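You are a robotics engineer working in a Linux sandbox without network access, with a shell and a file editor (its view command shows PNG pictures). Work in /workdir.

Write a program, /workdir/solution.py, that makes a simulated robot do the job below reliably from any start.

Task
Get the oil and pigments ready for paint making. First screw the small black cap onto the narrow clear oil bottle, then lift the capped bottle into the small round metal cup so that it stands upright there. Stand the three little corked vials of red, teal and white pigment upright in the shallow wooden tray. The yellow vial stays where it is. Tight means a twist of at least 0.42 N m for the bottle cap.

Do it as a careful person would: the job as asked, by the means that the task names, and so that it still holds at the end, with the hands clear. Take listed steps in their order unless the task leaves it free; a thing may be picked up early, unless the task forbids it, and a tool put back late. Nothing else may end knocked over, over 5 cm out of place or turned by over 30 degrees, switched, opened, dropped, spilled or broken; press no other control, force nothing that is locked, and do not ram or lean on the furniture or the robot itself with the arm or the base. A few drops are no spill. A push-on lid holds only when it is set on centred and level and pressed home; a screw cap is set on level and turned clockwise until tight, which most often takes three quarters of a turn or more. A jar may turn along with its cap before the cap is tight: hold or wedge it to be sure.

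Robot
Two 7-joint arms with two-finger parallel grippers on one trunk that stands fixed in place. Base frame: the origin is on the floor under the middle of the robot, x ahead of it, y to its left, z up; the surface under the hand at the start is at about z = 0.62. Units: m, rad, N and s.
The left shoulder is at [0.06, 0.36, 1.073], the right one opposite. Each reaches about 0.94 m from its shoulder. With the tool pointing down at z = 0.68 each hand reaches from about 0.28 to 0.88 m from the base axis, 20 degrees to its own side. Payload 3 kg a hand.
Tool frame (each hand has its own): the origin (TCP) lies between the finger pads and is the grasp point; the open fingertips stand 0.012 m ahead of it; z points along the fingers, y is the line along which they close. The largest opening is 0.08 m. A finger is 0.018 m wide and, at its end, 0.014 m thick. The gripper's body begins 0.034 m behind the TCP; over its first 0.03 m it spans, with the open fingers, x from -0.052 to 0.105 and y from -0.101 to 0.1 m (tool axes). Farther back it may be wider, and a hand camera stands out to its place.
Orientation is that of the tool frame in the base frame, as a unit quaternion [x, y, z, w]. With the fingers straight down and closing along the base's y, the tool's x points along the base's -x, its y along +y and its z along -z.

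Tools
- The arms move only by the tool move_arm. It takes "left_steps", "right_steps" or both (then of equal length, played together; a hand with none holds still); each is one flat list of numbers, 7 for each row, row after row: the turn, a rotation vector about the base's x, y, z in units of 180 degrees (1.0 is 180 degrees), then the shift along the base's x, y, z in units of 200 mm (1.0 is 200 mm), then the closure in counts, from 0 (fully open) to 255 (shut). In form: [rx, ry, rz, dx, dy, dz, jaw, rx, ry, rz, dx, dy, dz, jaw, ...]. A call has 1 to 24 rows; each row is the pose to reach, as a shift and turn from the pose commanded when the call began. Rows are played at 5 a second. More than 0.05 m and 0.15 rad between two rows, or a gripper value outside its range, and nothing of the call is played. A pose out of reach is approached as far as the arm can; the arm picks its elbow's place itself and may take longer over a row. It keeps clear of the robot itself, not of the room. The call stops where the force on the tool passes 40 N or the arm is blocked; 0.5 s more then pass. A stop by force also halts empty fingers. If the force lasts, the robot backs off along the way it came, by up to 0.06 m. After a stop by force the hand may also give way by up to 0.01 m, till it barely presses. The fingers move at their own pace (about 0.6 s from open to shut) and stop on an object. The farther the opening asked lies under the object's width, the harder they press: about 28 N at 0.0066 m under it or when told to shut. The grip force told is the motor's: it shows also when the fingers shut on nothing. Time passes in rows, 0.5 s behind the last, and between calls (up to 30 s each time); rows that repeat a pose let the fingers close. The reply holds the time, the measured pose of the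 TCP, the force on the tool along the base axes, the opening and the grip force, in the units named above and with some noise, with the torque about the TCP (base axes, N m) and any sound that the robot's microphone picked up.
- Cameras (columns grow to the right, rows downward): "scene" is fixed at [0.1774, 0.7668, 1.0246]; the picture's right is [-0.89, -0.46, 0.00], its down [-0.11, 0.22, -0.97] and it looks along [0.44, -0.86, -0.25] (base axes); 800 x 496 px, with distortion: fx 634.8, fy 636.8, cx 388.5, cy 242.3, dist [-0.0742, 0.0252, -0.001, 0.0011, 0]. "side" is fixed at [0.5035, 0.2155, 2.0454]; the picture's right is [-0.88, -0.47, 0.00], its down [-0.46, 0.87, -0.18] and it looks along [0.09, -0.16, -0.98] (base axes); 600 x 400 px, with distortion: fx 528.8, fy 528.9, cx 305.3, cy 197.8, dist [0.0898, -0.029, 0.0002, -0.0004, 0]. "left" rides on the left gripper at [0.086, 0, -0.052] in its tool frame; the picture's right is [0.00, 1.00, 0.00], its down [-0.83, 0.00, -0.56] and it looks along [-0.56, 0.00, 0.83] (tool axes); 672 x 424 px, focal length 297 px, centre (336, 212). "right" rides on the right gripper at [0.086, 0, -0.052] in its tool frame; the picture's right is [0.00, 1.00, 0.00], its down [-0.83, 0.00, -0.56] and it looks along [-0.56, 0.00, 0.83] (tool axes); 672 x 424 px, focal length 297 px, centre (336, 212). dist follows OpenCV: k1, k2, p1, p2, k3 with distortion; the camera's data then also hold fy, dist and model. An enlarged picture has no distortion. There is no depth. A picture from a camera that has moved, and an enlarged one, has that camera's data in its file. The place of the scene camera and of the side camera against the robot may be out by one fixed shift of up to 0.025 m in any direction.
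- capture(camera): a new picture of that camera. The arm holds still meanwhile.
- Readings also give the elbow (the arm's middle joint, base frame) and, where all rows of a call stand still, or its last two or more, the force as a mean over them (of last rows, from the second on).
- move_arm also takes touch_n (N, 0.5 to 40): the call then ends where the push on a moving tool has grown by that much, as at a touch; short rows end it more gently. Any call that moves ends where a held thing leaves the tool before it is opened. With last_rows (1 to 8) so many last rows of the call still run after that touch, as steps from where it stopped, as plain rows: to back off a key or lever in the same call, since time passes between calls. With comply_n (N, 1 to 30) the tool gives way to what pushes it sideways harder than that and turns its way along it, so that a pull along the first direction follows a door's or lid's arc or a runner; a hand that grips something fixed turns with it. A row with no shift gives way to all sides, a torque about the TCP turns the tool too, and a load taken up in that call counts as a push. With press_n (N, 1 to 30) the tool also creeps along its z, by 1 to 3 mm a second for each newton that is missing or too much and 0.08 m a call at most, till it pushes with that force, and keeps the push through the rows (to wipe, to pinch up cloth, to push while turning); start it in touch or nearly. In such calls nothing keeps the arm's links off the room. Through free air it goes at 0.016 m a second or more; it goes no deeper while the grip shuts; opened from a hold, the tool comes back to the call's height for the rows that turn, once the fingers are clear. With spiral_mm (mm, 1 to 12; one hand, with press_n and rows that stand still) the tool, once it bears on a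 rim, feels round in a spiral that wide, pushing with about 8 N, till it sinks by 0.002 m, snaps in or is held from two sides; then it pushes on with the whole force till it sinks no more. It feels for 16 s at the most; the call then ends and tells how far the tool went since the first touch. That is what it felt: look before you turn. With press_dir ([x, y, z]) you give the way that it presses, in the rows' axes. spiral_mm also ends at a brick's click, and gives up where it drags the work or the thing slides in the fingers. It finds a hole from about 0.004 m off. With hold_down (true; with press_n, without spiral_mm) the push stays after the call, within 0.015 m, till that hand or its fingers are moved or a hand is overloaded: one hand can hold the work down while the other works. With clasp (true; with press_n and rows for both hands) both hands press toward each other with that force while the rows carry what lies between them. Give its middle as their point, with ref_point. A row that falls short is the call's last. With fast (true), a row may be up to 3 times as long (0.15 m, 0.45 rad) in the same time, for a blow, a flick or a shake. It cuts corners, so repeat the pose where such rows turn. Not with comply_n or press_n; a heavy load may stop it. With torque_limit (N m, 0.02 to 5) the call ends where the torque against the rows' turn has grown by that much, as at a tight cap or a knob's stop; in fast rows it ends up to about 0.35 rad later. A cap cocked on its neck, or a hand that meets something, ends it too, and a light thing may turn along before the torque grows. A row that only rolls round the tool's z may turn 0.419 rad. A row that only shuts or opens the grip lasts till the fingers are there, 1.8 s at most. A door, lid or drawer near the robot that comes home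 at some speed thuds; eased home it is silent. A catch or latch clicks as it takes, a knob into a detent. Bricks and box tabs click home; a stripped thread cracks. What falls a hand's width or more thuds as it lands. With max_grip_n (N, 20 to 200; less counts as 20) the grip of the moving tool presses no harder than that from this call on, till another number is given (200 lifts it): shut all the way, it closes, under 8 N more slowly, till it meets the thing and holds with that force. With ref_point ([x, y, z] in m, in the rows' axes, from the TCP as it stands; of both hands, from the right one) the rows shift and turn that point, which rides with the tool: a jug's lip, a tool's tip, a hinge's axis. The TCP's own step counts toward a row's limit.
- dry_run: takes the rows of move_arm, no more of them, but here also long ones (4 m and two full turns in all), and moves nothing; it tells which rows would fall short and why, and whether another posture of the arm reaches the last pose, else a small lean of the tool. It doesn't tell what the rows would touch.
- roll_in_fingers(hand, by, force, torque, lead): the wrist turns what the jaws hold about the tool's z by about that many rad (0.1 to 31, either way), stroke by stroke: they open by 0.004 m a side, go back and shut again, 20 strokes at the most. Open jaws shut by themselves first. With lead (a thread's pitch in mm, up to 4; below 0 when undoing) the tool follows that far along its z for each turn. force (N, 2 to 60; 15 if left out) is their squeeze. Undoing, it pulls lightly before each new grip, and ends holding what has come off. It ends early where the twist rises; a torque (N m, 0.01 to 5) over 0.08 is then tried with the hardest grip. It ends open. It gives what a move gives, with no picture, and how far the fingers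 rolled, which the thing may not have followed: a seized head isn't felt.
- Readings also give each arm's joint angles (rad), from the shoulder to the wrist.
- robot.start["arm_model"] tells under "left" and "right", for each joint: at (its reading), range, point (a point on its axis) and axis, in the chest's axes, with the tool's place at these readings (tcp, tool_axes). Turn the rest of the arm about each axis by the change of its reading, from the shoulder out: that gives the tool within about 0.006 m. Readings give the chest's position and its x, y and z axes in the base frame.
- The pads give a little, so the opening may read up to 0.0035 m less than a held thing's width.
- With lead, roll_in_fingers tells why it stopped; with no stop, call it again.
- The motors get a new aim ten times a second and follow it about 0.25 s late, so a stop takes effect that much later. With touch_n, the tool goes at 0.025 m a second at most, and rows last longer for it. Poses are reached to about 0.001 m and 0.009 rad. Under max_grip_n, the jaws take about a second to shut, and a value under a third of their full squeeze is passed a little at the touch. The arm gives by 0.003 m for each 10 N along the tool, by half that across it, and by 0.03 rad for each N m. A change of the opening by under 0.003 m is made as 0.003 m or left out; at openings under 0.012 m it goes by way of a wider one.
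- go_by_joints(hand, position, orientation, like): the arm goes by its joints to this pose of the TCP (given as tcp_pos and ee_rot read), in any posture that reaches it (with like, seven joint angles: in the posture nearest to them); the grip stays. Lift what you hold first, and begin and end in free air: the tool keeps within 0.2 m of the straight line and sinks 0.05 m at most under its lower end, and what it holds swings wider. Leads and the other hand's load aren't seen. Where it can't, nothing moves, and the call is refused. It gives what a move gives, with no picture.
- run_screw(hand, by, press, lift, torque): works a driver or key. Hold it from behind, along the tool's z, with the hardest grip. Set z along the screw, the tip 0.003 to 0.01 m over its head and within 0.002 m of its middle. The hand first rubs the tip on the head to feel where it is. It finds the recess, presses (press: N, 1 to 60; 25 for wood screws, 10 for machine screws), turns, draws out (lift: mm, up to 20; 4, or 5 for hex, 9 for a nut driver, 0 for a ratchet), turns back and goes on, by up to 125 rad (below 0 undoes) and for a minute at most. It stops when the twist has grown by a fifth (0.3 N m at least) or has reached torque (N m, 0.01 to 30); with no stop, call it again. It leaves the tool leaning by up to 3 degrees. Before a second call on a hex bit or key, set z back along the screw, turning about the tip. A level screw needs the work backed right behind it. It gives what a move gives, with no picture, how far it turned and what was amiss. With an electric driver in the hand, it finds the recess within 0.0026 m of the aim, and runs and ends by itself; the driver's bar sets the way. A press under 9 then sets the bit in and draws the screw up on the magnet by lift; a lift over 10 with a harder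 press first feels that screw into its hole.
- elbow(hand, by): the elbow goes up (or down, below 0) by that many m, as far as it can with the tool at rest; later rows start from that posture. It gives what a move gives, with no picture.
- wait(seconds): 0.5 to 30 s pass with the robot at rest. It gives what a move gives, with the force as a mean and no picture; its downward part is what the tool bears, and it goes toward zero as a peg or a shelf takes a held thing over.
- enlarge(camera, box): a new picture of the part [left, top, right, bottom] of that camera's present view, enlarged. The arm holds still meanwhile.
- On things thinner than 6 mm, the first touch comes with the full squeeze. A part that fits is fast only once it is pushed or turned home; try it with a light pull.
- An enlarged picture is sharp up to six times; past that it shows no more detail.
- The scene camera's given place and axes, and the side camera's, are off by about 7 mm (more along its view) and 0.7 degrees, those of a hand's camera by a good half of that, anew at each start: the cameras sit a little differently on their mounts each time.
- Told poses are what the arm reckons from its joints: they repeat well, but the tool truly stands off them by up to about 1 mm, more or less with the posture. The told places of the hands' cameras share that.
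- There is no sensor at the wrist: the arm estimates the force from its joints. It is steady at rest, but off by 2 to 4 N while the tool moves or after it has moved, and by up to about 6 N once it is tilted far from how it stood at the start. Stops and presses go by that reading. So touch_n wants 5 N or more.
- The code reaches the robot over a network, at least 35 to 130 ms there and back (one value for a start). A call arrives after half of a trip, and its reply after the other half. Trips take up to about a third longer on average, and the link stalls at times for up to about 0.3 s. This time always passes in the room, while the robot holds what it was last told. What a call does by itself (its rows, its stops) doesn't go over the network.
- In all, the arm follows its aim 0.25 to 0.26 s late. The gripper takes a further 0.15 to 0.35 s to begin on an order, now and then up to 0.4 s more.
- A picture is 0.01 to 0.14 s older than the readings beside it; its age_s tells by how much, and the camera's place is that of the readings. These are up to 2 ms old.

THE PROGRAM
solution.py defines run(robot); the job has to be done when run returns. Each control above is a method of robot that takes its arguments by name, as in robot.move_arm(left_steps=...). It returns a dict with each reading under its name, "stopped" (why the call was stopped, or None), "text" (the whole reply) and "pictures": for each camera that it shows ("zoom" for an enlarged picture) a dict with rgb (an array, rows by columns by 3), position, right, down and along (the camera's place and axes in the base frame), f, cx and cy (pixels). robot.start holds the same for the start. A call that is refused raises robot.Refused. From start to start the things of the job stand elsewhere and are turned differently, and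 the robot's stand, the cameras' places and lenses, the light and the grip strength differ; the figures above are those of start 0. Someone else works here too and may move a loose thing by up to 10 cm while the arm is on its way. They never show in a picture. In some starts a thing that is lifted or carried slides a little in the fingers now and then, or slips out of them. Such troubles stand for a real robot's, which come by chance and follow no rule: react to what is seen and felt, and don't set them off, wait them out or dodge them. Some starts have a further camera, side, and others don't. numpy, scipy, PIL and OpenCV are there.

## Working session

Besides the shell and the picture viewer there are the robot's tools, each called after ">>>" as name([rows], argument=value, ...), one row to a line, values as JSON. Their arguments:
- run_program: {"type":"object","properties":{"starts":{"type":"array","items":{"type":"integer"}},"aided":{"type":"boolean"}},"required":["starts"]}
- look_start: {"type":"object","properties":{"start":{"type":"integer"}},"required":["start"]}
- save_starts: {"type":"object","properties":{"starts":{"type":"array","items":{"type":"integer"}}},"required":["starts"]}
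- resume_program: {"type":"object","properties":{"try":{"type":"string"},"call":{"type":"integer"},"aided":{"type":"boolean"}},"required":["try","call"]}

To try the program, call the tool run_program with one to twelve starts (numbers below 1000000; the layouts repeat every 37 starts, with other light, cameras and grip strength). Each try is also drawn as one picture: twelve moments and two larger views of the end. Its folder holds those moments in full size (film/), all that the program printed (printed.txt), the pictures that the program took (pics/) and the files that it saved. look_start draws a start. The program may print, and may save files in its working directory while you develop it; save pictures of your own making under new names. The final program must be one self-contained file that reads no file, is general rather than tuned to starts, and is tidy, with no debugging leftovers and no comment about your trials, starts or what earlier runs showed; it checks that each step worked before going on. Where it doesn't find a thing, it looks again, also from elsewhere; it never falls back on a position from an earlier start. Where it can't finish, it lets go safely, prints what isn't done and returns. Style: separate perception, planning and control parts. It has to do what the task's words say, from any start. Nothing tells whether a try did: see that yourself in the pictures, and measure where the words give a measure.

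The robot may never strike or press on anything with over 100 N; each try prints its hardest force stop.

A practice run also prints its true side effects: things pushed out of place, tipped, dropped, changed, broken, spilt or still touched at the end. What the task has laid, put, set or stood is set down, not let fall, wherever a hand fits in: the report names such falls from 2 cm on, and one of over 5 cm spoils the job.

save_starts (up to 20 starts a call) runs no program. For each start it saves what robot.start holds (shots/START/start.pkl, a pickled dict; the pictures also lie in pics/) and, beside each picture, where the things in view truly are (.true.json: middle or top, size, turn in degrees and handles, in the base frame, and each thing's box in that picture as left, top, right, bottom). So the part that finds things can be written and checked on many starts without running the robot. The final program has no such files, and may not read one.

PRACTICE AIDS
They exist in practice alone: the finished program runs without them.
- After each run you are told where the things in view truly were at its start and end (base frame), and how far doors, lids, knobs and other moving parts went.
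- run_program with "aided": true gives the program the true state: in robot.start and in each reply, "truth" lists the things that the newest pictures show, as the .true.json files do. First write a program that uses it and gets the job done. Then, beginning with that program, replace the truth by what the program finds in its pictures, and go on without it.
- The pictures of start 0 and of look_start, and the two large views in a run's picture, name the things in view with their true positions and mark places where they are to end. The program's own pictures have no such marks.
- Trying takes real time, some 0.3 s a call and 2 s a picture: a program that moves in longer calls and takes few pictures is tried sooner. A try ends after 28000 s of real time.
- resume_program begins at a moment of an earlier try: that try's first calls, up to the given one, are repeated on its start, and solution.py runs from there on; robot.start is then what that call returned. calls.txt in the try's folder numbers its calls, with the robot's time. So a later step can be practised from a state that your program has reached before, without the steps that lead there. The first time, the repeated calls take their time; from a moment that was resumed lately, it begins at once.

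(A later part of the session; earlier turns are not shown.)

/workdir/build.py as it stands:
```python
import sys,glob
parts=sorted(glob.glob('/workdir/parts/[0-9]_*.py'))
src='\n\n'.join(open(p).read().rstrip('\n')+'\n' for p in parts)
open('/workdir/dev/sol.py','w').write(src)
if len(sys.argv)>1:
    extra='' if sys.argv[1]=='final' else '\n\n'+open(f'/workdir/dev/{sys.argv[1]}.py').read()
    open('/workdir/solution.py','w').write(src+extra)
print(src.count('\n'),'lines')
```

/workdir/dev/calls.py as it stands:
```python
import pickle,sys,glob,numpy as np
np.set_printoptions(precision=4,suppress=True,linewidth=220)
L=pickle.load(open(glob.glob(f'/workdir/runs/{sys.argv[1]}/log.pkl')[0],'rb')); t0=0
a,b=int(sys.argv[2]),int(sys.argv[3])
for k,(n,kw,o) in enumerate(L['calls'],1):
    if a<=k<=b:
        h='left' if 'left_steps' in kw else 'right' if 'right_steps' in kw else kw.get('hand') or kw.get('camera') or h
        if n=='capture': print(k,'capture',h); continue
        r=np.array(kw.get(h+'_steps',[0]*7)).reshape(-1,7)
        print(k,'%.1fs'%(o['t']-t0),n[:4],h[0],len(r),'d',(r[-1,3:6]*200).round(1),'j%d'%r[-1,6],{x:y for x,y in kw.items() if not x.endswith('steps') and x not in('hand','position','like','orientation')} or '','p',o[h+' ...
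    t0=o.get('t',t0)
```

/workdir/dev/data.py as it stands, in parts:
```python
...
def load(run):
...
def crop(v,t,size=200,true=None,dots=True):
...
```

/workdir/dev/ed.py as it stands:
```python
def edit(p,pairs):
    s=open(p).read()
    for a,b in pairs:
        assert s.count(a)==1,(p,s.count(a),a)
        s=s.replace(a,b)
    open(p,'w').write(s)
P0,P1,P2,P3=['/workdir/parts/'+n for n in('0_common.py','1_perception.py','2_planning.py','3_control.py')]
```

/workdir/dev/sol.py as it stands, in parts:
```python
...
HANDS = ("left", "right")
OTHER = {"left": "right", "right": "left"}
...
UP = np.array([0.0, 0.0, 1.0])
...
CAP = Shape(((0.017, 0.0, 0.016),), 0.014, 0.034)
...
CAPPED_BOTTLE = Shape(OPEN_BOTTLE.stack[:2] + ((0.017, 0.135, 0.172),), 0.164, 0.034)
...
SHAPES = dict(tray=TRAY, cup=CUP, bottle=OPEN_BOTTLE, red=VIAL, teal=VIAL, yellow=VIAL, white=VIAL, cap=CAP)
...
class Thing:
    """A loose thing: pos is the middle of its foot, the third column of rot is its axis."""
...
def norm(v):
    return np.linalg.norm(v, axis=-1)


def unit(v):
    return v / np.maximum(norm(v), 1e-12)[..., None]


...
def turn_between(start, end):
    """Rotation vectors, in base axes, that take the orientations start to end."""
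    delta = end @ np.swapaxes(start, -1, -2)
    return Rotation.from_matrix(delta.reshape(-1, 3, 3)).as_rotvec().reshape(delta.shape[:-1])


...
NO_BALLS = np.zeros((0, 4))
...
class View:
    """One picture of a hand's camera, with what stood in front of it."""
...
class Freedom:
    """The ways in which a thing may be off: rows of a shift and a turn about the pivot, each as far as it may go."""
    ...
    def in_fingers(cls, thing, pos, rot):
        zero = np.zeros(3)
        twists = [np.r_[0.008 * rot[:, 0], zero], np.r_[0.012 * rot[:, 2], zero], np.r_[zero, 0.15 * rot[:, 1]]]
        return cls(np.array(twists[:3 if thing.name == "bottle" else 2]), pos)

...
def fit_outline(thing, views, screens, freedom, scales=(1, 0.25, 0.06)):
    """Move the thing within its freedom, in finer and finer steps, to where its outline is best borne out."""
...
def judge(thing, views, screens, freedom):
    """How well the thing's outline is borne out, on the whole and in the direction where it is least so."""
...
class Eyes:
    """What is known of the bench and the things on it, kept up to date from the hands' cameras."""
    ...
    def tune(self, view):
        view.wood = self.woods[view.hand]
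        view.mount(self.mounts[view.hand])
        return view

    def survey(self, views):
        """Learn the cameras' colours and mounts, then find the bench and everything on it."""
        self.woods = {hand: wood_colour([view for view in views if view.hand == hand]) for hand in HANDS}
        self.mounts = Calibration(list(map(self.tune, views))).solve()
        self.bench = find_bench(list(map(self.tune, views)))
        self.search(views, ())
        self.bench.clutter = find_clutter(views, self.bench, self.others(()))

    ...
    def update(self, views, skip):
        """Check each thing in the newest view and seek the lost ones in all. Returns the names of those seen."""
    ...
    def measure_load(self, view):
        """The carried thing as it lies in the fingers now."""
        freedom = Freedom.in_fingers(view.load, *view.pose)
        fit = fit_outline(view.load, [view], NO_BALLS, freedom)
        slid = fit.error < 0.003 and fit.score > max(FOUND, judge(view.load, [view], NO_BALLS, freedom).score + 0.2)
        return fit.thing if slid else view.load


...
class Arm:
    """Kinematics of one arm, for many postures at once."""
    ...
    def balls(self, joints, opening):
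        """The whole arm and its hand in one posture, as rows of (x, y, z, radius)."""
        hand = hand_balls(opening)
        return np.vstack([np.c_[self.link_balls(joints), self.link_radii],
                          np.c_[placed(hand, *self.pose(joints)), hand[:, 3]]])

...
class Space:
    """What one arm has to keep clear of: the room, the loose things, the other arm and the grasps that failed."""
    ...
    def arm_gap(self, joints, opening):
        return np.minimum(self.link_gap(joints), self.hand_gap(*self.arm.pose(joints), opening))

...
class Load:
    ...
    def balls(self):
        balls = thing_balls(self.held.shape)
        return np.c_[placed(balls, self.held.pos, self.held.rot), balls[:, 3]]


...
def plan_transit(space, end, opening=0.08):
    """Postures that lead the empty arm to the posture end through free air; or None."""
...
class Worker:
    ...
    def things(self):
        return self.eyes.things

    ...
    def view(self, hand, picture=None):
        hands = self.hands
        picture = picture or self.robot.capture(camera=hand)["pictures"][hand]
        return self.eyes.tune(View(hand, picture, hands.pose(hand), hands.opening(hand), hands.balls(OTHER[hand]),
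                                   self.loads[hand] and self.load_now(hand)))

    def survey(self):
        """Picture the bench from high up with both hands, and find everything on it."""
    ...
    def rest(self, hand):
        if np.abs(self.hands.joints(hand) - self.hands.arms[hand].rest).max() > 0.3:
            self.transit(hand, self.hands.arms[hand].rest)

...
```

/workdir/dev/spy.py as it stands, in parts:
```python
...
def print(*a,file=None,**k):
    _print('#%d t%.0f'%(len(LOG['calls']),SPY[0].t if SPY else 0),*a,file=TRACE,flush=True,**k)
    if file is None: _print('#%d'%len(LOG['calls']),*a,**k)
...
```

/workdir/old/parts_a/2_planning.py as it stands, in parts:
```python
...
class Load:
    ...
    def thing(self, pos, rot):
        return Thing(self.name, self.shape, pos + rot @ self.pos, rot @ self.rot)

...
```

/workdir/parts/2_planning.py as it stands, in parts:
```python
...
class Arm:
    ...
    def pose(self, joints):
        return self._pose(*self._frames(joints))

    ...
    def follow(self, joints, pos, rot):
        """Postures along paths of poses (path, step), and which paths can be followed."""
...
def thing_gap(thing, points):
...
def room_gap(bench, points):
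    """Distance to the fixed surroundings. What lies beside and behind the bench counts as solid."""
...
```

```bash
cd /workdir && python3 dev/calls.py 020_start15 17 40; echo; python3 dev/calls.py 020_start16 122 146; echo; python3 dev/calls.py 020_start14 44 52;  python3 dev/calls.py 020_start14 100 110
```

```text
17 capture right
18 32.5s go_b l 1 d [0 0 0] j0  p [0.5897, 0.185, 0.8554] F [1.7, 1.7, 1.1] T [-0.16, 0.18, 0.45] op 0.0799 
19 capture left
20 3.8s move l 13 d [ -0.6  -0.3 -75. ] j102 {'touch_n': 10} p [0.5885, 0.1849, 0.7809] F [0.3, -0.1, 0.1] T [0.03, -0.17, 0.21] op 0.048 
21 capture left
22 1.3s move l 1 d [0. 0. 0.] j255  p [0.5886, 0.1849, 0.7809] F [0.4, 0.1, 0.0] T [-0.02, -0.15, 0.21] op 0.0279 
23 1.3s move l 2 d [ 0.  0. 16.] j255  p [0.5882, 0.1853, 0.7964] F [1.1, -0.2, -4.5] T [0.12, 0.0, 0.21] op 0.0279 
24 1.4s move l 3 d [-27.   41.9   0. ] j255  p [0.5627, 0.2273, 0.7978] F [1.3, 1.4, 0.2] T [-0.14, -0.06, 0.12] op 0.0274 
25 capture left
26 1.3s move l 2 d [ 0.  0. -6.] j255 {'touch_n': 7} p [0.5626, 0.2268, 0.7979] F [1.4, 0.6, -3.2] T [0.02, 0.2, 0.12] op 0.0274 stopped in row 2 (left hand): the force on the tool changed by as much as w
27 1.4s move l 4 d [-0.6  0.2 58.1] j255  p [0.5615, 0.2274, 0.8558] F [0.7, -0.6, -3.4] T [0.15, 0.0, 0.07] op 0.0274 
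28 2.8s move l 4 d [  0.   0. -59.] j255  p [0.5617, 0.2275, 0.7974] F [1.2, -1.3, 2.1] T [0.05, 0.22, 0.27] op 0.0274 
29 0.8s move l 1 d [0. 0. 0.] j255  p [0.5615, 0.2276, 0.7974] F [1.4, -1.3, 1.7] T [0.02, 0.18, 0.26] op 0.0274 
30 capture left
31 1.4s move l 2 d [ 0.  0. -6.] j255 {'touch_n': 7} p [0.5614, 0.2277, 0.7974] F [-0.1, 1.8, 3.8] T [0.19, 0.09, 0.33] op 0.0274 stopped in row 2 (left hand): the force on the tool changed by as much as w
32 1.4s move l 4 d [ 0.6 -0.7 58.6] j255  p [0.562, 0.2269, 0.8565] F [0.8, 0.3, -2.9] T [0.05, -0.04, 0.25] op 0.0274 
33 2.7s move l 4 d [  0.   0. -59.] j255  p [0.5624, 0.2265, 0.7973] F [1.0, -0.3, 1.3] T [0.03, 0.15, 0.41] op 0.0274 
34 0.8s move l 1 d [ 0. -0.  0.] j255  p [0.562, 0.2266, 0.7973] F [1.3, -0.1, 1.3] T [0.03, 0.09, 0.39] op 0.0274 
35 capture left
36 1.4s move l 2 d [ 0.  0. -6.] j255 {'touch_n': 7} p [0.5626, 0.226, 0.7976] F [0.5, 0.0, -2.5] T [0.0, 0.13, 0.28] op 0.0274 stopped in row 2 (left hand): the force on the tool changed by as much as w
37 1.1s move l 2 d [ 0.   0.  -6.5] j255 {'touch_n': 7} p [0.5623, 0.227, 0.7973] F [0.4, 1.8, -3.8] T [-0.11, 0.13, 0.39] op 0.0274 stopped in row 2 (left hand): the force on the tool changed by as much as w
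38 1.2s move l 1 d [0. 0. 0.] j129  p [0.5619, 0.2265, 0.7972] F [1.3, 2.4, 0.1] T [-0.18, 0.29, 0.36] op 0.0395 
39 1.4s move l 4 d [ 0.3 -1.  58.8] j129  p [0.5621, 0.226, 0.8556] F [2.4, -0.5, -2.2] T [0.14, 0.16, 0.09] op 0.0395 
40 0.8s move l 1 d [-0.6  1.  -0.1] j129  p [0.5613, 0.2266, 0.8558] F [1.2, -2.3, -0.9] T [0.31, -0.01, 0.15] op 0.0395 

122 1.3s go_b r 1 d [0 0 0] j0  p [0.6681, 0.1431, 0.7306] F [1.3, -0.9, 0.1] T [0.14, 0.08, -0.07] op 0.0359 
123 capture right
124 3.6s move r 13 d [  0.3  -0.4 -75. ] j114 {'touch_n': 10} p [0.6682, 0.1428, 0.6547] F [1.2, 1.0, 1.9] T [-0.02, 0.21, -0.03] op 0.0437 
125 capture right
126 1.7s move r 1 d [0. 0. 0.] j255  p [0.6682, 0.1428, 0.6546] F [1.3, 1.0, 1.9] T [-0.02, 0.21, -0.04] op 0.0238 
127 1.6s move r 2 d [ 0.  0. 16.] j255  p [0.6684, 0.1431, 0.6702] F [1.1, 0.5, -0.5] T [-0.03, 0.09, -0.2] op 0.0238 
128 2.6s move r 10 d [  69.2 -149.4   53.6] j255  p [0.7375, -0.007, 0.7241] F [-0.3, 0.1, -2.3] T [-0.03, -0.02, -0.14] op 0.0219 
129 capture right
130 2.3s move r 7 d [  53.8 -116.2   10.4] j255  p [0.7909, -0.1231, 0.7339] F [1.0, -0.2, 1.3] T [0.09, 0.14, -0.15] op 0.0219 
131 capture right
132 3.7s move r 14 d [  0.2  -0.  -65. ] j255 {'touch_n': 7} p [0.7913, -0.1232, 0.6758] F [1.3, 0.3, 2.3] T [0.15, 0.21, -0.07] op 0.0219 stopped in row 14 (right hand): the force on the tool changed by as much as
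133 1.3s move r 4 d [ 0.1  0.  59.2] j255  p [0.791, -0.1228, 0.7348] F [1.2, -1.2, -0.3] T [0.31, 0.17, -0.09] op 0.0219 
134 2.2s move r 3 d [  0.    0.  -40.5] j255  p [0.7917, -0.1227, 0.6946] F [0.6, -0.9, 2.2] T [0.29, 0.15, -0.02] op 0.0219 
135 2.4s move r 9 d [ -79.4 -149.8    5.5] j255  p [0.712, -0.272, 0.7002] F [1.8, -0.8, -0.5] T [0.28, 0.26, -0.12] op 0.0219 
136 capture right
137 0.8s move r 1 d [-0.  -0.7 -0.1] j255  p [0.7114, -0.2735, 0.6997] F [1.7, 0.2, -0.3] T [0.21, 0.25, -0.2] op 0.0219 
138 2.1s move r 7 d [ -0.    0.7 -34.9] j255 {'touch_n': 7} p [0.712, -0.2733, 0.6708] F [1.9, -1.2, 2.3] T [0.27, 0.33, -0.08] op 0.0219 stopped in row 7 (right hand): the force on the tool changed by as much as 
139 1.3s move r 4 d [-0.   0.3 59.2] j255  p [0.7123, -0.2726, 0.7299] F [1.3, -0.4, -1.1] T [0.23, 0.21, -0.18] op 0.0219 
140 2.7s move r 4 d [  0.   0. -59.] j255  p [0.7118, -0.2725, 0.671] F [0.5, -1.0, 0.7] T [0.37, 0.07, 0.02] op 0.0219 
141 0.8s move r 1 d [0. 0. 0.] j255  p [0.7117, -0.2725, 0.6707] F [0.8, -1.7, 0.8] T [0.41, 0.12, 0.02] op 0.0219 
142 capture right
143 1.2s move r 2 d [ 0.  0. -6.] j255 {'touch_n': 7} p [0.7121, -0.2723, 0.6707] F [0.6, -0.9, 3.1] T [0.31, 0.25, -0.06] op 0.0219 stopped in row 2 (right hand): the force on the tool changed by as much as 
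144 1.1s move r 2 d [ 0.   0.  -5.6] j255 {'touch_n': 7} p [0.7127, -0.2724, 0.6708] F [2.7, -0.4, 1.7] T [0.32, 0.34, -0.07] op 0.0219 stopped in row 2 (right hand): the force on the tool changed by as much as 
145 1.1s move r 1 d [0. 0. 0.] j146  p [0.7127, -0.2725, 0.6707] F [2.5, -0.5, 1.8] T [0.32, 0.35, -0.06] op 0.034 
146 1.4s move r 4 d [-0.6  0.1 59.3] j146  p [0.7115, -0.2724, 0.7301] F [0.1, 0.1, 0.6] T [0.18, 0.06, -0.14] op 0.034 

44 1.3s go_b r 1 d [0 0 0] j0  p [0.5597, 0.1101, 0.7097] F [2.7, 1.8, -2.2] T [-0.25, 0.36, 0.18] op 0.0799 
45 capture right
46 3.8s move r 13 d [ -1.   -0.6 -75. ] j82 {'touch_n': 10} p [0.5582, 0.1094, 0.6344] F [1.6, 0.7, -0.7] T [-0.22, 0.16, 0.11] op 0.054 
47 capture right
48 1.8s move r 1 d [0. 0. 0.] j255  p [0.5582, 0.1094, 0.6344] F [1.6, 0.8, -0.6] T [-0.23, 0.17, 0.11] op 0.0328 
49 1.3s move r 2 d [ 0.  0. 16.] j255  p [0.558, 0.1098, 0.6505] F [1.1, -0.2, -1.4] T [-0.02, 0.22, 0.03] op 0.0328 
50 1.5s move r 10 d [ -8.2  55.4 170.6] j255  p [0.5539, 0.1418, 0.7351] F [1.2, 0.6, -0.7] T [-0.19, 0.2, -0.08] op 0.0227 stopped in row 6 (right hand): the held thing left the tool; the commanded 
51 2.6s move r 4 d [  0.    0.  -56.1] j255  p [0.5534, 0.1418, 0.679] F [2.1, 0.6, 1.0] T [-0.06, 0.24, -0.1] op 0.0 
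52 1.2s move r 1 d [0. 0. 0.] j216  p [0.5541, 0.1417, 0.6788] F [0.3, 1.8, 0.8] T [-0.23, 0.05, -0.13] op 0.0119 
100 3.5s move r 14 d [0. 0. 0.] j255 {'press_n': 4, 'torque_limit': 0.3} p [0.5304, 0.286, 0.7889] F [1.0, 2.2, 0.0] T [0.0, 0.14, -0.16] op 0.0328 stopped in row 13 (right hand): the torque grew by the amount asked; the co
101 0.8s move r 1 d [0. 0. 0.] j255  p [0.5303, 0.2859, 0.7889] F [2.1, 0.8, -0.8] T [-0.07, 0.3, 0.4] op 0.0328 
102 0.7s move r 1 d [0. 0. 0.] j255  p [0.5303, 0.2859, 0.7888] F [1.6, -0.4, -1.2] T [0.07, 0.25, 0.52] op 0.0328 
103 0.8s move r 1 d [0. 0. 0.] j255  p [0.5303, 0.2859, 0.7888] F [1.0, 0.9, -0.1] T [-0.15, 0.21, 0.49] op 0.0328 
104 0.7s move r 1 d [0. 0. 0.] j255  p [0.5303, 0.286, 0.7888] F [1.9, -0.2, -1.0] T [-0.17, 0.35, 0.59] op 0.0328 
105 1.2s move r 1 d [0. 0. 0.] j114  p [0.5302, 0.286, 0.7887] F [0.6, 0.4, -0.5] T [-0.08, 0.2, 0.0] op 0.0439 
106 1.8s move r 6 d [-1.8 -0.2 78. ] j114  p [0.5287, 0.2857, 0.8664] F [1.9, 1.2, 0.4] T [-0.22, 0.26, 0.03] op 0.0439 
107 1.3s move l 1 d [0. 0. 0.] j15  p [0.528, 0.2888, 0.6881] F [0.0, 1.0, -1.7] T [-0.48, 0.05, -0.26] op 0.0749 
108 1.4s move l 4 d [-41.7  34.8   0. ] j15  p [0.4865, 0.3231, 0.6883] F [-0.4, 2.9, -1.3] T [-0.57, 0.11, -0.3] op 0.0749 
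109 2.0s move l 7 d [-0.3  0.3 90. ] j15  p [0.4861, 0.3237, 0.7778] F [-0.7, 1.8, -0.3] T [-0.61, 0.23, -0.35] op 0.0749 
```

```bash
cd /workdir && ls runs/020_start15/pics | head -70 | tr '\n' ' '; cat runs/020_start15/printed.txt | tail -30; cat mont.py; python3 - <<'E'
import pickle
for s,ks in((15,(26,31)),(16,(132,138))):
    L=pickle.load(open(f'runs/020_start{s}/log.pkl','rb'))
    for k in ks: print(L['calls'][k-1][2]['text'])
    print([(i,v['call'],v['hand']) for i,v in enumerate(L['views'])])
E
```

```text
000_left.json 000_left.png 000_right.json 000_right.png 000_scene.json 000_scene.png 000_side.json 000_side.png 003_left.json 003_left.png 006_left.json 006_left.png 008_left.json 008_left.png 010_left.json 010_left.png 013_right.json 013_right.png 015_right.json 015_right.png 017_right.json 017_right.png 020_right.json 020_right.png 023_left.json 023_left.png 025_left.json 025_left.png 030_left.json 030_left.png 036_left.json 036_left.png 042_left.json 042_left.png 051_left.json 051_left.png 052_right.json 052_right.png 057_left.json 057_left.png 060_left.json 060_left.png 062_left.json 062_left.png 068_right.json 068_right.png 071_right.json 071_right.png 076_right.json 076_right.png 112_right.json 112_right.png 114_right.json 114_right.png 119_right.json 119_right.png 121_right.json 121_right.png 128_right.json 128_right.png 132_right.json 132_right.png 134_right.json 134_right.png 138_right.json 138_right.png 139_left.json 139_left.png 142_right.json 142_right.png #26 Trouble: the bottle did not come to rest where it should
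#31 Trouble: the bottle did not come to rest where it should
#36 Trouble: the bottle did not come to rest where it should
#163 END views 47 sim 281 real 988
import sys
from PIL import Image, ImageDraw
def mont(files,out,cols=3,w=660):
    ims=[Image.open(f).convert('RGB') for f in files]
    ims=[i.resize((w,int(i.height*w/i.width)),Image.LANCZOS) for i in ims]
    h=max(i.height for i in ims); rows=(len(ims)+cols-1)//cols
    W=Image.new('RGB',(w*cols,h*rows))
    for k,i in enumerate(ims):
        ImageDraw.Draw(i).text((3,3),'/'.join(files[k].split('/')[-3:]).replace('/pics/',' '),fill=(255,255,0))
        W.paste(i,((k%cols)*w,(k//cols)*h))
    W.save(out)
if __name__=='__main__':
    mont(sys.argv[4:],sys.argv[1],int(sys.argv[2]),int(sys.argv[3]))
t: 61.5
left_tcp_pos: [0.5626, 0.2268, 0.7979]
left_ee_rot: [-0.002, 1.0, 0.0, -0.001]
left_force: [1.4, 0.6, -3.2]
left_ft_torque: [0.02, 0.2, 0.12]
left_opening: 0.0274
left_gripper_force: 31.5
left_joint angles: [0.264, 0.428, -0.003, 2.313, 0.005, 0.401, 0.257]
left_elbow: [0.259, 0.307, 1.3261]
right_tcp_pos: [0.4209, -0.3396, 1.0804]
right_ee_rot: [-0.249, 0.969, 0.0, -0.001]
right_force: [-2.5, -1.1, 1.5]
right_ft_torque: [0.04, -0.09, -0.04]
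right_opening: 0.0799
right_gripper_force: 0.0
right_joint angles: [0.042, -0.592, 0.012, 2.615, 0.007, 1.119, -0.452]
right_elbow: [-0.0469, -0.364, 1.3808]
left joints allow a turn about the tool's z of: [4.712, -2.618]
chest position: [-0.0001, 0.0, 1.0731]
chest axes: [[1.0, 0.0, 0.0], [0.0, 1.0, 0.0], [0.0, 0.0, 1.0]]
stopped in row 2 (left hand): the force on the tool changed by as much as was asked; the commanded pose now lies on the row's line, as far along as the tool got
t: 67.9
left_tcp_pos: [0.5614, 0.2277, 0.7974]
left_ee_rot: [-0.001, 1.0, 0.0, -0.001]
left_force: [-0.1, 1.8, 3.8]
left_ft_torque: [0.19, 0.09, 0.33]
left_opening: 0.0274
left_gripper_force: 31.0
left_joint angles: [0.262, 0.428, -0.002, 2.316, 0.003, 0.4, 0.258]
left_elbow: [0.2589, 0.3071, 1.326]
right_tcp_pos: [0.4209, -0.3396, 1.0804]
right_ee_rot: [-0.249, 0.969, 0.0, -0.001]
right_force: [-0.9, -0.5, 0.9]
right_ft_torque: [-0.02, 0.08, -0.03]
right_opening: 0.0799
right_gripper_force: 0.0
right_joint angles: [0.042, -0.592, 0.012, 2.615, 0.007, 1.119, -0.452]
right_elbow: [-0.0471, -0.3639, 1.381]
left joints allow a turn about the tool's z of: [4.712, -2.618]
chest position: [-0.0001, 0.0001, 1.0731]
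chest axes: [[1.0, 0.0, 0.0], [0.0, 1.0, -0.0001], [0.0, 0.0001, 1.0]]
stopped in row 2 (left hand): the force on the tool changed by as much as was asked; the commanded pose now lies on the row's line, as far along as the tool got
[(0, 0, 'left'), (1, 0, 'right'), (2, 3, 'left'), (3, 5, 'left'), (4, 7, 'left'), (5, 9, 'left'), (6, 11, 'right'), (7, 13, 'right'), (8, 15, 'right'), (9, 17, 'right'), (10, 19, 'left'), (11, 21, 'left'), (12, 25, 'left'), (13, 30, 'left'), (14, 35, 'left'), (15, 42, 'left'), (16, 43, 'right'), (17, 47, 'left'), (18, 49, 'left'), (19, 51, 'left'), (20, 56, 'right'), (21, 58, 'right'), (22, 62, 'right'), (23, 92, 'right'), (24, 94, 'right'), (25, 98, 'right'), (26, 100, 'right'), (27, 106, 'right'), (28, 109, 'right'), (29, 111, 'right'), (30, 115, 'right'), (31, 116, 'left'), (32, 118, 'right'), (33, 123, 'right'), (34, 127, 'right'), (35, 129, 'right'), (36, 133, 'right'), (37, 134, 'left'), (38, 136, 'right'), (39, 141, 'right'), (40, 145, 'right'), (41, 147, 'right'), (42, 151, 'right'), (43, 153, 'right'), (44, 158, 'right'), (45, 162, 'left'), (46, 163, 'right')]
t: 235.4
left_tcp_pos: [0.4199, 0.3398, 1.0798]
left_ee_rot: [0.247, 0.969, 0.0, 0.0]
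left_force: [0.9, -0.4, 0.8]
left_ft_torque: [-0.12, 0.14, -0.06]
left_opening: 0.0451
left_gripper_force: 0.1
left_joint angles: [0.061, -0.595, -0.005, 2.62, -0.003, 1.117, -0.44]
left_elbow: [-0.049, 0.367, 1.381]
right_tcp_pos: [0.7913, -0.1232, 0.6758]
right_ee_rot: [0.258, 0.957, -0.033, 0.128]
right_force: [1.3, 0.3, 2.3]
right_ft_torque: [0.15, 0.21, -0.07]
right_opening: 0.0219
right_gripper_force: 32.0
right_joint angles: [0.525, 1.288, -0.272, 1.133, 0.075, 0.583, 0.934]
right_elbow: [0.3531, -0.2162, 1.0849]
right joints allow a turn about the tool's z of: [1.396, -5.061]
chest position: [-0.0, 0.0002, 1.073]
chest axes: [[1.0, 0.0, 0.0], [0.0, 1.0, 0.0], [0.0, 0.0, 1.0]]
stopped in row 14 (right hand): the force on the tool changed by as much as was asked; the commanded pose now lies on the row's line, as far along as the tool got
t: 244.2
left_tcp_pos: [0.4199, 0.3398, 1.0799]
left_ee_rot: [0.247, 0.969, 0.0, 0.0]
left_force: [0.3, -0.1, 0.4]
left_ft_torque: [-0.17, 0.1, -0.06]
left_opening: 0.0451
left_gripper_force: 0.1
left_joint angles: [0.061, -0.595, -0.005, 2.62, -0.003, 1.117, -0.44]
left_elbow: [-0.049, 0.367, 1.381]
right_tcp_pos: [0.712, -0.2733, 0.6708]
right_ee_rot: [0.258, 0.958, -0.034, 0.124]
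right_force: [1.9, -1.2, 2.3]
right_ft_torque: [0.27, 0.33, -0.08]
right_opening: 0.0219
right_gripper_force: 32.0
right_joint angles: [0.394, 1.009, -0.241, 1.768, 0.077, 0.199, 0.735]
right_elbow: [0.3541, -0.259, 1.1741]
right joints allow a turn about the tool's z of: [1.92, -5.061]
chest position: [-0.0, 0.0002, 1.073]
chest axes: [[1.0, 0.0, 0.0], [0.0, 1.0, 0.0], [0.0, 0.0, 1.0]]
stopped in row 7 (right hand): the force on the tool changed by as much as was asked; the commanded pose now lies on the row's line, as far along as the tool got
[(0, 0, 'left'), (1, 0, 'right'), (2, 3, 'left'), (3, 5, 'left'), (4, 7, 'left'), (5, 9, 'left'), (6, 11, 'right'), (7, 13, 'right'), (8, 15, 'right'), (9, 17, 'right'), (10, 19, 'left'), (11, 21, 'left'), (12, 25, 'left'), (13, 30, 'left'), (14, 33, 'left'), (15, 35, 'left'), (16, 37, 'left'), (17, 43, 'right'), (18, 45, 'right'), (19, 50, 'right'), (20, 52, 'right'), (21, 84, 'left'), (22, 86, 'left'), (23, 90, 'left'), (24, 92, 'left'), (25, 93, 'right'), (26, 99, 'left'), (27, 105, 'right'), (28, 107, 'right'), (29, 111, 'right'), (30, 112, 'left'), (31, 114, 'right'), (32, 119, 'right'), (33, 123, 'right'), (34, 125, 'right'), (35, 129, 'right'), (36, 131, 'right'), (37, 136, 'right'), (38, 142, 'right'), (39, 150, 'left'), (40, 151, 'right'), (41, 154, 'right'), (42, 156, 'right'), (43, 160, 'right'), (44, 162, 'right'), (45, 168, 'right'), (46, 173, 'right'), (47, 175, 'right'), (48, 179, 'right'), (49, 181, 'right'), (50, 187, 'right'), (51, 190, 'left'), (52, 191, 'right'), (53, 193, 'left')]
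```

```bash
cd /workdir && cat > dev/vw.py <<'E'
import pickle,sys,glob,cv2,numpy as np
from PIL import Image,ImageDraw
# vw.py cols width run:view[:crop] ...
cols,w=int(sys.argv[1]),int(sys.argv[2]); ims=[]; C={}
for a in sys.argv[3:]:
    r,k,*c=a.split(':')
    if r not in C: C[r]=pickle.load(open(glob.glob(f'/workdir/runs/{r}/log.pkl')[0],'rb'))
    v=C[r]['views'][int(k)]; im=Image.fromarray(cv2.imdecode(v['pic']['rgb'],1))
    if c: im=im.crop(tuple(map(int,c[0].split(','))) if ',' in c[0] else (186,140,486,424))
    im=im.resize((w,int(im.height*w/im.width)),Image.LANCZOS); ImageDraw.Draw(im).text((3,3),f"{r} v{k} c{v['call']} {v['hand']}",fill=(255,255,0)); ims.append(im)
h=max(i.height for i in ims); W=Image.new('RGB',(w*cols,h*((len(ims)+cols-1)//cols)))
for k,i in enumerate(ims): W.paste(i,((k%cols)*w,(k//cols)*h))
W.save('/workdir/pics/m.png')
E
python3 dev/vw.py 3 500 020_start15:11 020_start15:12 020_start15:14 020_start16:34 020_start16:35 020_start16:36
```

```text
(no output)
```

View /workdir/pics/m.png

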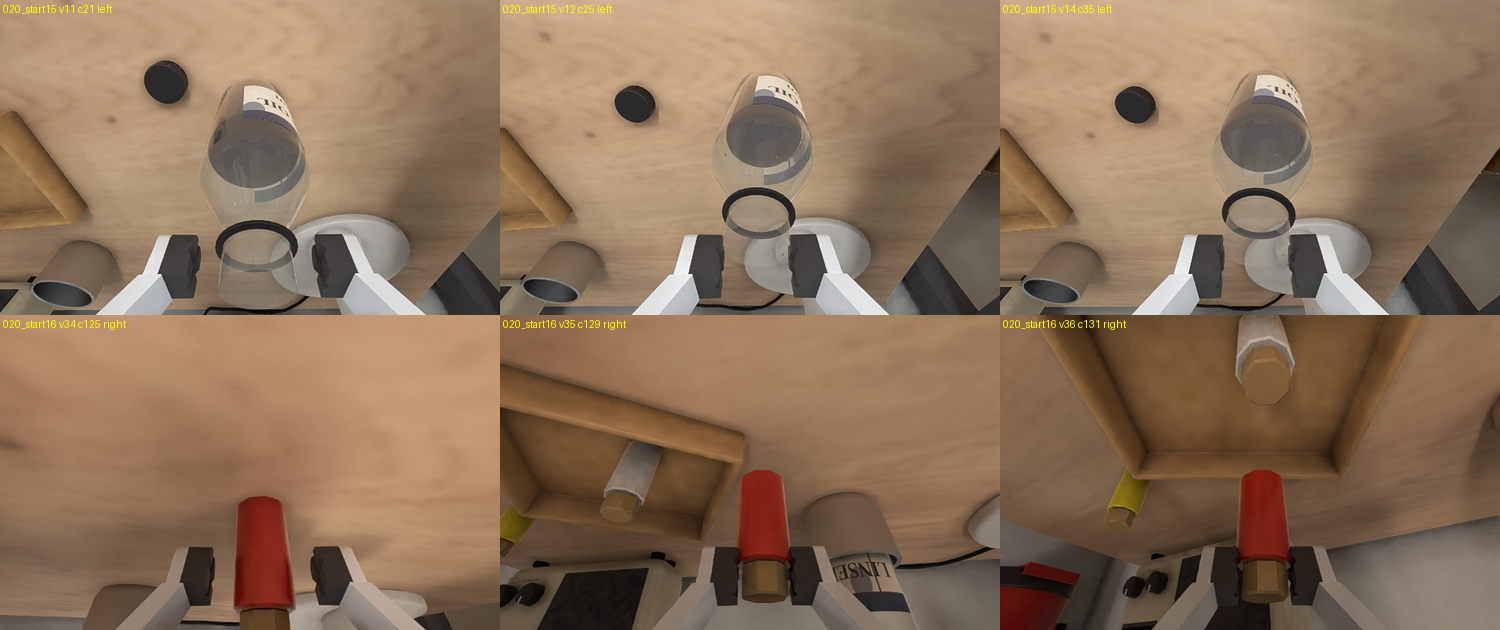

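```bash
cd /workdir
cat dev/data.py dev/p10.py; cat > dev/rp.py <<'E'
import sys; sys.path[:0]=['/workdir','/workdir/dev']
import pickle,glob,time,numpy as np
from sol import *
np.set_printoptions(precision=3,suppress=True,linewidth=200)
def load(run): return pickle.load(open(glob.glob(f'/workdir/runs/{run}/log.pkl')[0],'rb'))
def mk(n,st): return Thing(n,CAPPED_BOTTLE if st[2] else SHAPES[n],st[0].copy(),st[1].copy())
def view(L,k):
    v=L['views'][k]; pic=dict(v['pic']); pic['rgb']=cv2.imdecode(pic['rgb'],1); l=v['load']
    if l: l=mk(l[0],(l[1],l[2],v['known'][l[0]][2]))
    return View(v['hand'],pic,v['pose'],v['opening'],v['other'],l)
def eyes(run,L=None):
    import os
    f=glob.glob(f'/workdir/runs/{run}')[0]+'/eyes.pkl'
    if os.path.exists(f):
        e=Eyes(); e.woods,e.mounts,e.bench=pickle.load(open(f,'rb')); return e
    L=L or load(run); e=Eyes(); e.survey([view(L,k) for k in range(10)]); pickle.dump((e.woods,e.mounts,e.bench),open(f,'wb')); return e
def state(e,L,k,key='known'):
    v=L['views'][k]; e.things.clear(); e.things.update({n:mk(n,s) for n,s in v[key].items()}); e.lost=set(v['lost']); e.errors=dict.fromkeys(e.things,0.002)
    e.shapes={n:(e.things[n].shape if n in e.things else s) for n,s in SHAPES.items() if n!='cap' or not('bottle' in e.things and e.things['bottle'].shape is CAPPED_BOTTLE)}
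def reading(L,c):
    while 'left_tcp_pos' not in L['calls'][c-1][2]: c-=1
    return L['calls'][c-1][2]
E
export OMP_NUM_THREADS=1 OPENBLAS_NUM_THREADS=1; cat > /tmp/a.py <<'E'
from rp import *
run='020_start14'; L=load(run); e=eyes(run,L); print(e.bench); state(e,L,30,'after'); del e.things['cap']
arms={h:Arm(L['start'],h) for h in HANDS}
for c in (106,109):
    r=reading(L,c); q={h:np.array(r[h+'_joint angles']) for h in HANDS}
    for h in HANDS:
        sp=Space(arms[h],q[h],e.bench,list(e.things.values()),arms[OTHER[h]].balls(q[OTHER[h]],r[OTHER[h]+'_opening']))
        t=time.time(); w=plan_transit(sp,arms[h].rest,r[h+'_opening'])
        print(c,h,q[h],'gap',sp.arm_gap(q[h][None],r[h+'_opening']),'rest gap',sp.arm_gap(arms[h].rest[None],0.08),w and len(w),time.time()-t)
E
PYTHONPATH=dev python3 /tmp/a.py
```

```text
# loads logged runs as calibrated Views with true things
import sys; sys.path[:0]=['/workdir','/workdir/dev']
import os,glob,pickle,time,numpy as np,cv2
from sol import *
np.set_printoptions(precision=2,suppress=True,linewidth=220)
RUNS=[r.split('/')[-2] for r in sorted(glob.glob('/workdir/runs/01[12]_*/log.pkl'))]
TN={'bottle cap':'cap','linseed oil bottle':'bottle','medium cup':'cup','pigment vial':'v','vial tray':'tray'}
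def load(run):
    L=pickle.load(open(f'/workdir/runs/{run}/log.pkl','rb')); V=[]
    for k,v in enumerate(L['views']):
        pic=dict(v['pic']); pic['rgb']=cv2.imdecode(pic['rgb'],1)
        w=View(v['hand'],pic,v['pose'],v['opening'],v['other'],None); w.rec=v; w.rgb=pic['rgb']; w.index=k; w.run=run; V.append(w)
    wood={h:wood_colour([v for v in V[:10] if v.hand==h]) for h in HANDS}
    for v in V: v.wood=wood[v.hand]
    f=f'/workdir/runs/{run}/cal.pkl'
    if not os.path.exists(f): pickle.dump(Calibration(V[:10]).solve(),open(f,'wb'))
    cal=pickle.load(open(f,'rb'))
    for v in V: v.mount(cal[v.hand])
    # true colours of the aided names
    K=V[10].rec['known']; col={}
    for n in K:
        if n in VIALS+('yellow',):
            P=(K[n][0]+[0,0,0.018])[None]
            s={c:np.mean([v.painted(c,P)[0] for v in V[:10] if v.shows(P)[0]]) for c in('red','teal','yellow')}
            c=max(s,key=s.get); col[n]=c if s[c]>0.3 else 'white'
    for v in V:
        r=v.rec; K=r['known'] if v.index>=10 else V[10].rec['known']; T={}
        for n,(p,R,capped) in K.items():
            T[col.get(n,n)]=Thing(col.get(n,n),CAPPED_BOTTLE if capped else SHAPES[n],p.copy(),R.copy())
        if r['load']:
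            n=col.get(r['load'][0],r['load'][0]); v.load=T[n]=replace(T[n],pos=r['load'][1].copy(),rot=r['load'][2].copy())
        v.carried={col.get(n,n) for n in r['carried']}; v.believed={n:replace(t) for n,t in T.items()}; v.listed=set()
        for t in (r['truth'] or []) if v.index>1 else []:
            n=TN.get(t['name']); c=np.array(t['centre'])
            if n=='v':
                d={m:norm(T[m].pos+T[m].axis*.0285-c) for m in T if T[m].shape is VIAL}; n=min(d,key=d.get) if min(d.values())<0.03 else None
            if n in T and t['tilt']<3:
                h={'bottle':.084,'cap':.008,'cup':.03,'tray':.015}.get(n,.0285); p=c-h*UP
                if n not in v.carried and abs(p[2]-T[n].pos[2])<0.002: p[2]=T[n].pos[2]
                T[n].pos=p; v.listed.add(n)
            elif n in T: T[n].bad=True
        v.true=T
    return V,cal,wood
def crop(v,t,size=200,true=None,dots=True):
    P=np.vstack([outline(v,t,p)[0] for p in parts_of(t)]); uv=v.project(P); vis=v.shows(P)
    lo,hi=np.clip(uv.min(0),0,(672,424)),np.clip(uv.max(0),0,(672,424)); c=(lo+hi)/2; s=size/max((hi-lo).max()*1.25,30)
    M=np.array([[s,0,size/2-s*c[0]],[0,s,size/2-s*c[1]]]); im=cv2.warpAffine(np.clip(v.rgb*1.35,0,255).astype(np.uint8),M,(size,size),flags=cv2.INTER_CUBIC)[:,:,::-1].copy()
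    if true is not None:
        for p in v.project(np.vstack([outline(v,true,p)[0][::2] for p in parts_of(true)])): cv2.circle(im,tuple(np.round(M@[*p,1]).astype(int)),0,(255,0,255),-1)
    if dots:
        for p,o in zip(uv,vis): cv2.circle(im,tuple(np.round(M@[*p,1]).astype(int)),0,(0,255,0) if o else (0,0,255),-1)
    return im
def label(im,s):
    for k,x in enumerate(s.split('\n')): cv2.putText(im,x,(2,11+12*k),0,.38,(0,255,255),1,cv2.LINE_AA)
    return im
def sheet(ims,cols=7,out='/workdir/pics/m.png'):
    ims=ims+[ims[0]*0]*(-len(ims)%cols); cv2.imwrite(out,np.vstack([np.hstack(ims[i:i+cols]) for i in range(0,len(ims),cols)]))
if __name__=='__main__':
    for r in RUNS[int(sys.argv[1])::2]:
        t=time.time(); V,cal,wood=load(r); print(r,'%.0fs'%(time.time()-t),cal['left'][:3]*1e3,cal['right'][:3]*1e3,wood['left'],wood['right'],len(V[10].true))
# replay of update/measure_load on logged runs
from data import *
import sol
from multiprocessing import Pool
def job(r):
    V,cal,wood=load(r); E=Eyes(); E.woods,E.mounts=wood,cal; S=V[:10]
    E.bench=find_bench(S); E.search(S,()); E.bench.clutter=find_clutter(S,E.bench,E.others(())); out=[r+' lost:%s'%E.lost]; prev=set(); errs=[]; t0=time.time()
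    for v in V[10:]:
        if v.believed['bottle'].shape is CAPPED_BOTTLE and 'cap' in E.shapes: E.capped()
        for n in prev-v.carried:
            if n in E.shapes: E.note(replace(v.believed[n],pos=v.believed[n].pos+[.001,-.001,0]),.003)
        prev=v.carried; lost=set(E.lost); seen=E.update([v],v.carried)
        if E.lost-lost: out.append('v%d LOST %s'%(v.index,E.lost-lost))
        near=[n for n in E.things if n not in v.carried and norm((v.true[n].pos-v.pose[0])[:2])<0.09]
        for n in E.things:
            if n in v.carried or n in E.lost or n not in v.true: continue
            e=norm(E.things[n].middle-replace(v.true[n],shape=E.things[n].shape).middle)
            if n in seen and (e>0.004 or not E.things[n].upright): out.append('v%d %s off%.1f%s'%(v.index,n,e*1e3,'' if E.things[n].upright else ' NOTUP'))
            if n in near and n in seen: errs.append(e*1e3)
            elif n in near: out.append('v%d ?%s'%(v.index,n))
        if v.load:
            m=E.measure_load(v); tr=v.true[v.load.name]; d=(m.pos-v.load.pos)@v.pose[1]*1e3; dt=(tr.pos-v.load.pos)@v.pose[1]*1e3
            if norm(d)>0 or norm(dt)>2.5: out.append('v%d load %s meas%s true%s'%(v.index,m.name,d.round(),dt.round()))
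    return '; '.join(out)+' | near err med %.1f max %.1f, %.1fs/view'%(np.median(errs),max(errs),(time.time()-t0)/len(V[10:]))
if __name__=='__main__':
    for x in Pool(2).imap(job,sys.argv[1:] or RUNS): print(x)Traceback (most recent call last):
  File "/tmp/a.py", line 1, in <module>
    from rp import *
  File "/workdir/dev/rp.py", line 3, in <module>
    from sol import *
  File "/workdir/dev/sol.py", line 12, in <module>
    import cv2
ModuleNotFoundError: No module named 'cv2'
```

```bash
cd /workdir && echo $PYTHONPATH; export OMP_NUM_THREADS=1 OPENBLAS_NUM_THREADS=1; cp /tmp/a.py dev/a.py; python3 dev/a.py
```

```text
Bench(low=array([ 0.31 , -0.475]), high=array([1.025, 0.52 ]), fan=array([0.83 , 0.315]), clutter=((array([ 0.875, -0.44 ]), array([ 1.035, -0.17 ])), (array([0.955, 0.315]), array([1.035, 0.39 ]))))
106 left [-0.297  1.002  0.061  2.304  2.178  1.587 -0.162] gap [-0.005] rest gap [-0.034] None 0.4710965156555176
106 right [ 0.941  1.147  0.003  0.775 -0.002  1.225 -0.974] gap [0.016] rest gap [0.132] None 0.1681215763092041
109 left [-0.365  0.689  0.007  2.583  2.079  1.593 -0.115] gap [0.038] rest gap [-0.034] None 0.42496752738952637
109 right [ 0.941  1.147  0.003  0.773 -0.002  1.227 -0.974] gap [0.016] rest gap [0.132] None 0.17299389839172363
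```

```bash
cd /workdir && export OMP_NUM_THREADS=1 OPENBLAS_NUM_THREADS=1; cat >> dev/a.py <<'E'
h='right'; arm=arms[h]; sp=Space(arm,q[h],e.bench,list(e.things.values()),arms['left'].balls(q['left'],r['left_opening']))
def why(j):
    B=arm.balls(j,0.044); c,rad=B[:,:3],B[:,3]; o=sp.other_arm
    g1=room_gap(e.bench,c)-rad; g2=(norm(c[:,None]-o[:,:3])-o[:,3]).min(1)-rad; g3=np.min([thing_gap(t,c) for t in sp.things],0)-rad
    return 'room %.3f@%d other %.3f@%d things %.3f@%d'%(g1.min(),g1.argmin(),g2.min(),g2.argmin(),g3.min(),g3.argmin())
print(why(q[h]))
for j in np.linspace(q[h],arm.rest,12): print(arm.pose(j)[0],why(j))
pos,rot=arm.pose(q[h]); back=unit((arm.points[0]-pos)*(1,1,0))
for up,away in ((0.07, 0), (0.15, 0), (0.25, 0.05), (0.05, 0.1),(0.15, 0.15), (0.3, 0.2)):
    path=(pos+(UP*up+back*away)*np.linspace(0.2,1,5)[:,None])[None]
    P,ok=arm.follow(q[h][None],path,np.broadcast_to(rot,path.shape+(3,))); print(up,away,ok,P[0,-1],why(P[0,-1]))
E
python3 dev/a.py
```

```text
Bench(low=array([ 0.31 , -0.475]), high=array([1.025, 0.52 ]), fan=array([0.83 , 0.315]), clutter=((array([ 0.875, -0.44 ]), array([ 1.035, -0.17 ])), (array([0.955, 0.315]), array([1.035, 0.39 ]))))
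106 left [-0.297  1.002  0.061  2.304  2.178  1.587 -0.162] gap [-0.005] rest gap [-0.034] None 0.5399341583251953
106 right [ 0.941  1.147  0.003  0.775 -0.002  1.225 -0.974] gap [0.016] rest gap [0.132] None 0.19122838973999023
109 left [-0.365  0.689  0.007  2.583  2.079  1.593 -0.115] gap [0.038] rest gap [-0.034] None 0.43759584426879883
109 right [ 0.941  1.147  0.003  0.773 -0.002  1.227 -0.974] gap [0.016] rest gap [0.132] None 0.19605779647827148
room 0.016@3 other 0.057@40 things 0.065@16
[0.529 0.285 0.867] room 0.016@3 other 0.057@40 things 0.065@16
[0.571 0.236 0.913] room 0.008@22 other 0.129@10 things 0.117@19
[0.602 0.178 0.957] room 0.038@22 other 0.161@10 things 0.183@19
[0.622 0.115 0.997] room 0.069@3 other 0.205@10 things 0.253@19
[0.63  0.048 1.032] room 0.081@3 other 0.255@10 things 0.320@19
[ 0.627 -0.02   1.061] room 0.095@3 other 0.305@10 things 0.374@19
[ 0.612 -0.087  1.084] room 0.109@3 other 0.354@10 things 0.393@16
[ 0.587 -0.151  1.099] room 0.122@3 other 0.400@10 things 0.409@16
[ 0.553 -0.209  1.106] room 0.131@3 other 0.441@10 things 0.426@16
[ 0.513 -0.26   1.106] room 0.136@3 other 0.477@10 things 0.415@16
[ 0.467 -0.304  1.097] room 0.136@3 other 0.508@10 things 0.406@16
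[ 0.42 -0.34  1.08] room 0.132@3 other 0.533@10 things 0.398@16
0.07 0 [ True] [ 0.941  1.089  0.003  0.7   -0.002  1.358 -0.974] room 0.014@3 other 0.069@10 things 0.134@16
0.15 0 [False] [ 0.941  1.078  0.003  0.52  -0.002  1.537 -0.974] room 0.014@3 other 0.039@10 things 0.213@16
0.25 0.05 [ True] [ 0.941  0.749  0.003  0.839 -0.001  1.558 -0.974] room 0.006@3 other 0.064@10 things 0.314@16
0.05 0.1 [ True] [ 0.939  0.623  0.004  1.573 -0.001  0.951 -0.974] room 0.006@3 other 0.119@36 things 0.128@16
0.15 0.15 [ True] [ 0.939  0.351  0.004  1.735 -0.001  1.061 -0.974] room 0.026@3 other 0.130@10 things 0.240@16
0.3 0.2 [ True] [ 0.938  0.115  0.004  1.677  0.     1.355 -0.975] room 0.069@3 other 0.166@37 things 0.397@16
```

```bash
cd /workdir && export OMP_NUM_THREADS=1 OPENBLAS_NUM_THREADS=1; python3 - <<'E'
import sys; sys.path.insert(0,'dev')
from ed import *
edit(P1,[('''        twists = [np.r_[0.008 * rot[:, 0], zero], np.r_[0.012 * rot[:, 2], zero], np.r_[zero, 0.15 * rot[:, 1]]]
        return cls(np.array(twists[:3 if thing.name == "bottle" else 2]), pos)''',
'''        twists = [np.r_[0.006 * np.cross(rot[:, 1], UP), zero], np.r_[0.014 * UP, zero], np.r_[zero, 0.15 * rot[:, 1]]]
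        return cls(np.array(twists[:2 if thing.shape is CAP else 3]), pos)'''),
('''        fit = fit_outline(view.load, [view], NO_BALLS, freedom)
''','''        fit = fit_outline(replace(view.load, pos=view.load.pos - 0.008 * UP), [view], NO_BALLS, freedom)
''')])
E
python3 build.py; cat > dev/a.py <<'E'
from rp import *
for run in ('020_start15','020_start16','020_start14'):
    L=load(run); e=eyes(run,L)
    for k,v in enumerate(L['views']):
        if v['load']:
            w=e.tune(view(L,k)); fr=Freedom.in_fingers(w.load,*w.pose); t=time.time()
            f=fit_outline(replace(w.load, pos=w.load.pos - 0.008 * UP),[w],NO_BALLS,fr); j=judge(w.load,[w],NO_BALLS,fr)
            print(run,k,w.load.name,'score %.2f vs %.2f err %.1f'%(f.score,j.score,f.error*1e3),'foot',((f.thing.pos-w.load.pos)*1e3).round(1),'tilt %.1f'%np.degrees(norm(turn_between(f.thing.rot,w.load.rot))),'%.2fs'%(time.time()-t))
E
python3 dev/a.py
```

```text
1898 lines
020_start15 12 bottle score 0.30 vs 0.09 err 2.9 foot [ -5.6  -0.  -15.6] tilt 1.2 0.03s
020_start15 13 bottle score 0.34 vs 0.10 err 2.7 foot [ -5.2  -0.  -15.6] tilt 1.2 0.03s
020_start15 14 bottle score 0.31 vs 0.09 err 2.8 foot [ -6.3  -0.  -15.1] tilt 1.5 0.03s
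020_start15 22 cap score 0.63 vs 0.63 err 2.5 foot [0.  0.2 0. ] tilt 0.0 0.01s
020_start15 25 bottle score 0.39 vs 0.42 err 1.8 foot [-1.8 -0.5  0.8] tilt 0.2 0.03s
020_start15 26 bottle score 0.49 vs 0.38 err 1.6 foot [-1.8 -0.   0.4] tilt 0.6 0.03s
020_start15 30 teal score 0.69 vs 0.70 err 3.0 foot [ 0.3 -0.3 -0.9] tilt 0.5 0.02s
020_start15 32 teal score 0.71 vs 0.73 err 2.9 foot [ 0.5  0.  -1. ] tilt 0.5 0.02s
020_start15 36 red score 0.71 vs 0.71 err 3.0 foot [-0.2 -0.1 -0.2] tilt 0.8 0.02s
020_start15 38 red score 0.82 vs 0.76 err 2.9 foot [ 0.5  0.1 -0.4] tilt 1.2 0.02s
020_start15 42 white score 0.68 vs 0.67 err 3.0 foot [-0.   0.9 -0.9] tilt 1.0 0.02s
020_start15 43 white score 0.69 vs 0.69 err 3.0 foot [-0.1  0.3 -0.5] tilt 0.9 0.02s
020_start16 12 bottle score 0.51 vs 0.47 err 2.2 foot [ 0.3 -0.1 -1.4] tilt 0.2 0.03s
020_start16 19 cap score 0.79 vs 0.74 err 2.7 foot [-0.8  0.   0.2] tilt 0.0 0.01s
020_start16 20 cap score 0.79 vs 0.69 err 2.8 foot [-0.5  0.   0.4] tilt 0.0 0.01s
020_start16 23 bottle score 0.69 vs 0.70 err 2.6 foot [-1.1 -1.3 -1.4] tilt 0.5 0.02s
020_start16 24 bottle score 0.68 vs 0.69 err 2.5 foot [ 0.9  0.5 -2. ] tilt 0.4 0.02s
020_start16 29 white score 0.82 vs 0.76 err 3.1 foot [-0.   0.  -0.6] tilt 0.4 0.02s
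020_start16 31 white score 0.85 vs 0.76 err 3.1 foot [-0.3  0.2 -0.2] tilt 0.5 0.02s
020_start16 35 red score 0.85 vs 0.03 err 2.3 foot [ -0.8   0.1 -15.4] tilt 0.9 0.02s
020_start16 36 red score 0.85 vs 0.03 err 2.2 foot [ -0.3   0.1 -15.2] tilt 1.1 0.02s
020_start16 37 red score 0.82 vs 0.02 err 2.3 foot [ -0.6   0.4 -15.3] tilt 0.8 0.02s
020_start16 38 red score 0.83 vs 0.03 err 2.3 foot [ -0.8   0.5 -14.8] tilt 0.2 0.02s
020_start16 43 red score 0.75 vs 0.73 err 3.1 foot [-0.5  0.3 -0.3] tilt 1.2 0.02s
020_start16 44 red score 0.74 vs 0.73 err 3.1 foot [-0.4  0.2 -0.7] tilt 1.0 0.02s
020_start16 48 teal score 0.74 vs 0.72 err 3.1 foot [ 0.5  0.8 -0.4] tilt 0.0 0.02s
020_start16 49 teal score 0.73 vs 0.72 err 3.1 foot [ 0.4  0.7 -0.6] tilt 0.0 0.02s
020_start14 12 bottle score 0.42 vs 0.37 err 2.3 foot [-0.9  0.2  0.1] tilt 0.8 0.02s
020_start14 29 cap score 0.68 vs 0.47 err 2.3 foot [-0.2 -0.   0.5] tilt 0.0 0.01s
020_start14 30 cap score 0.62 vs 0.63 err 2.4 foot [0.4 0.1 0. ] tilt 0.0 0.01s
```

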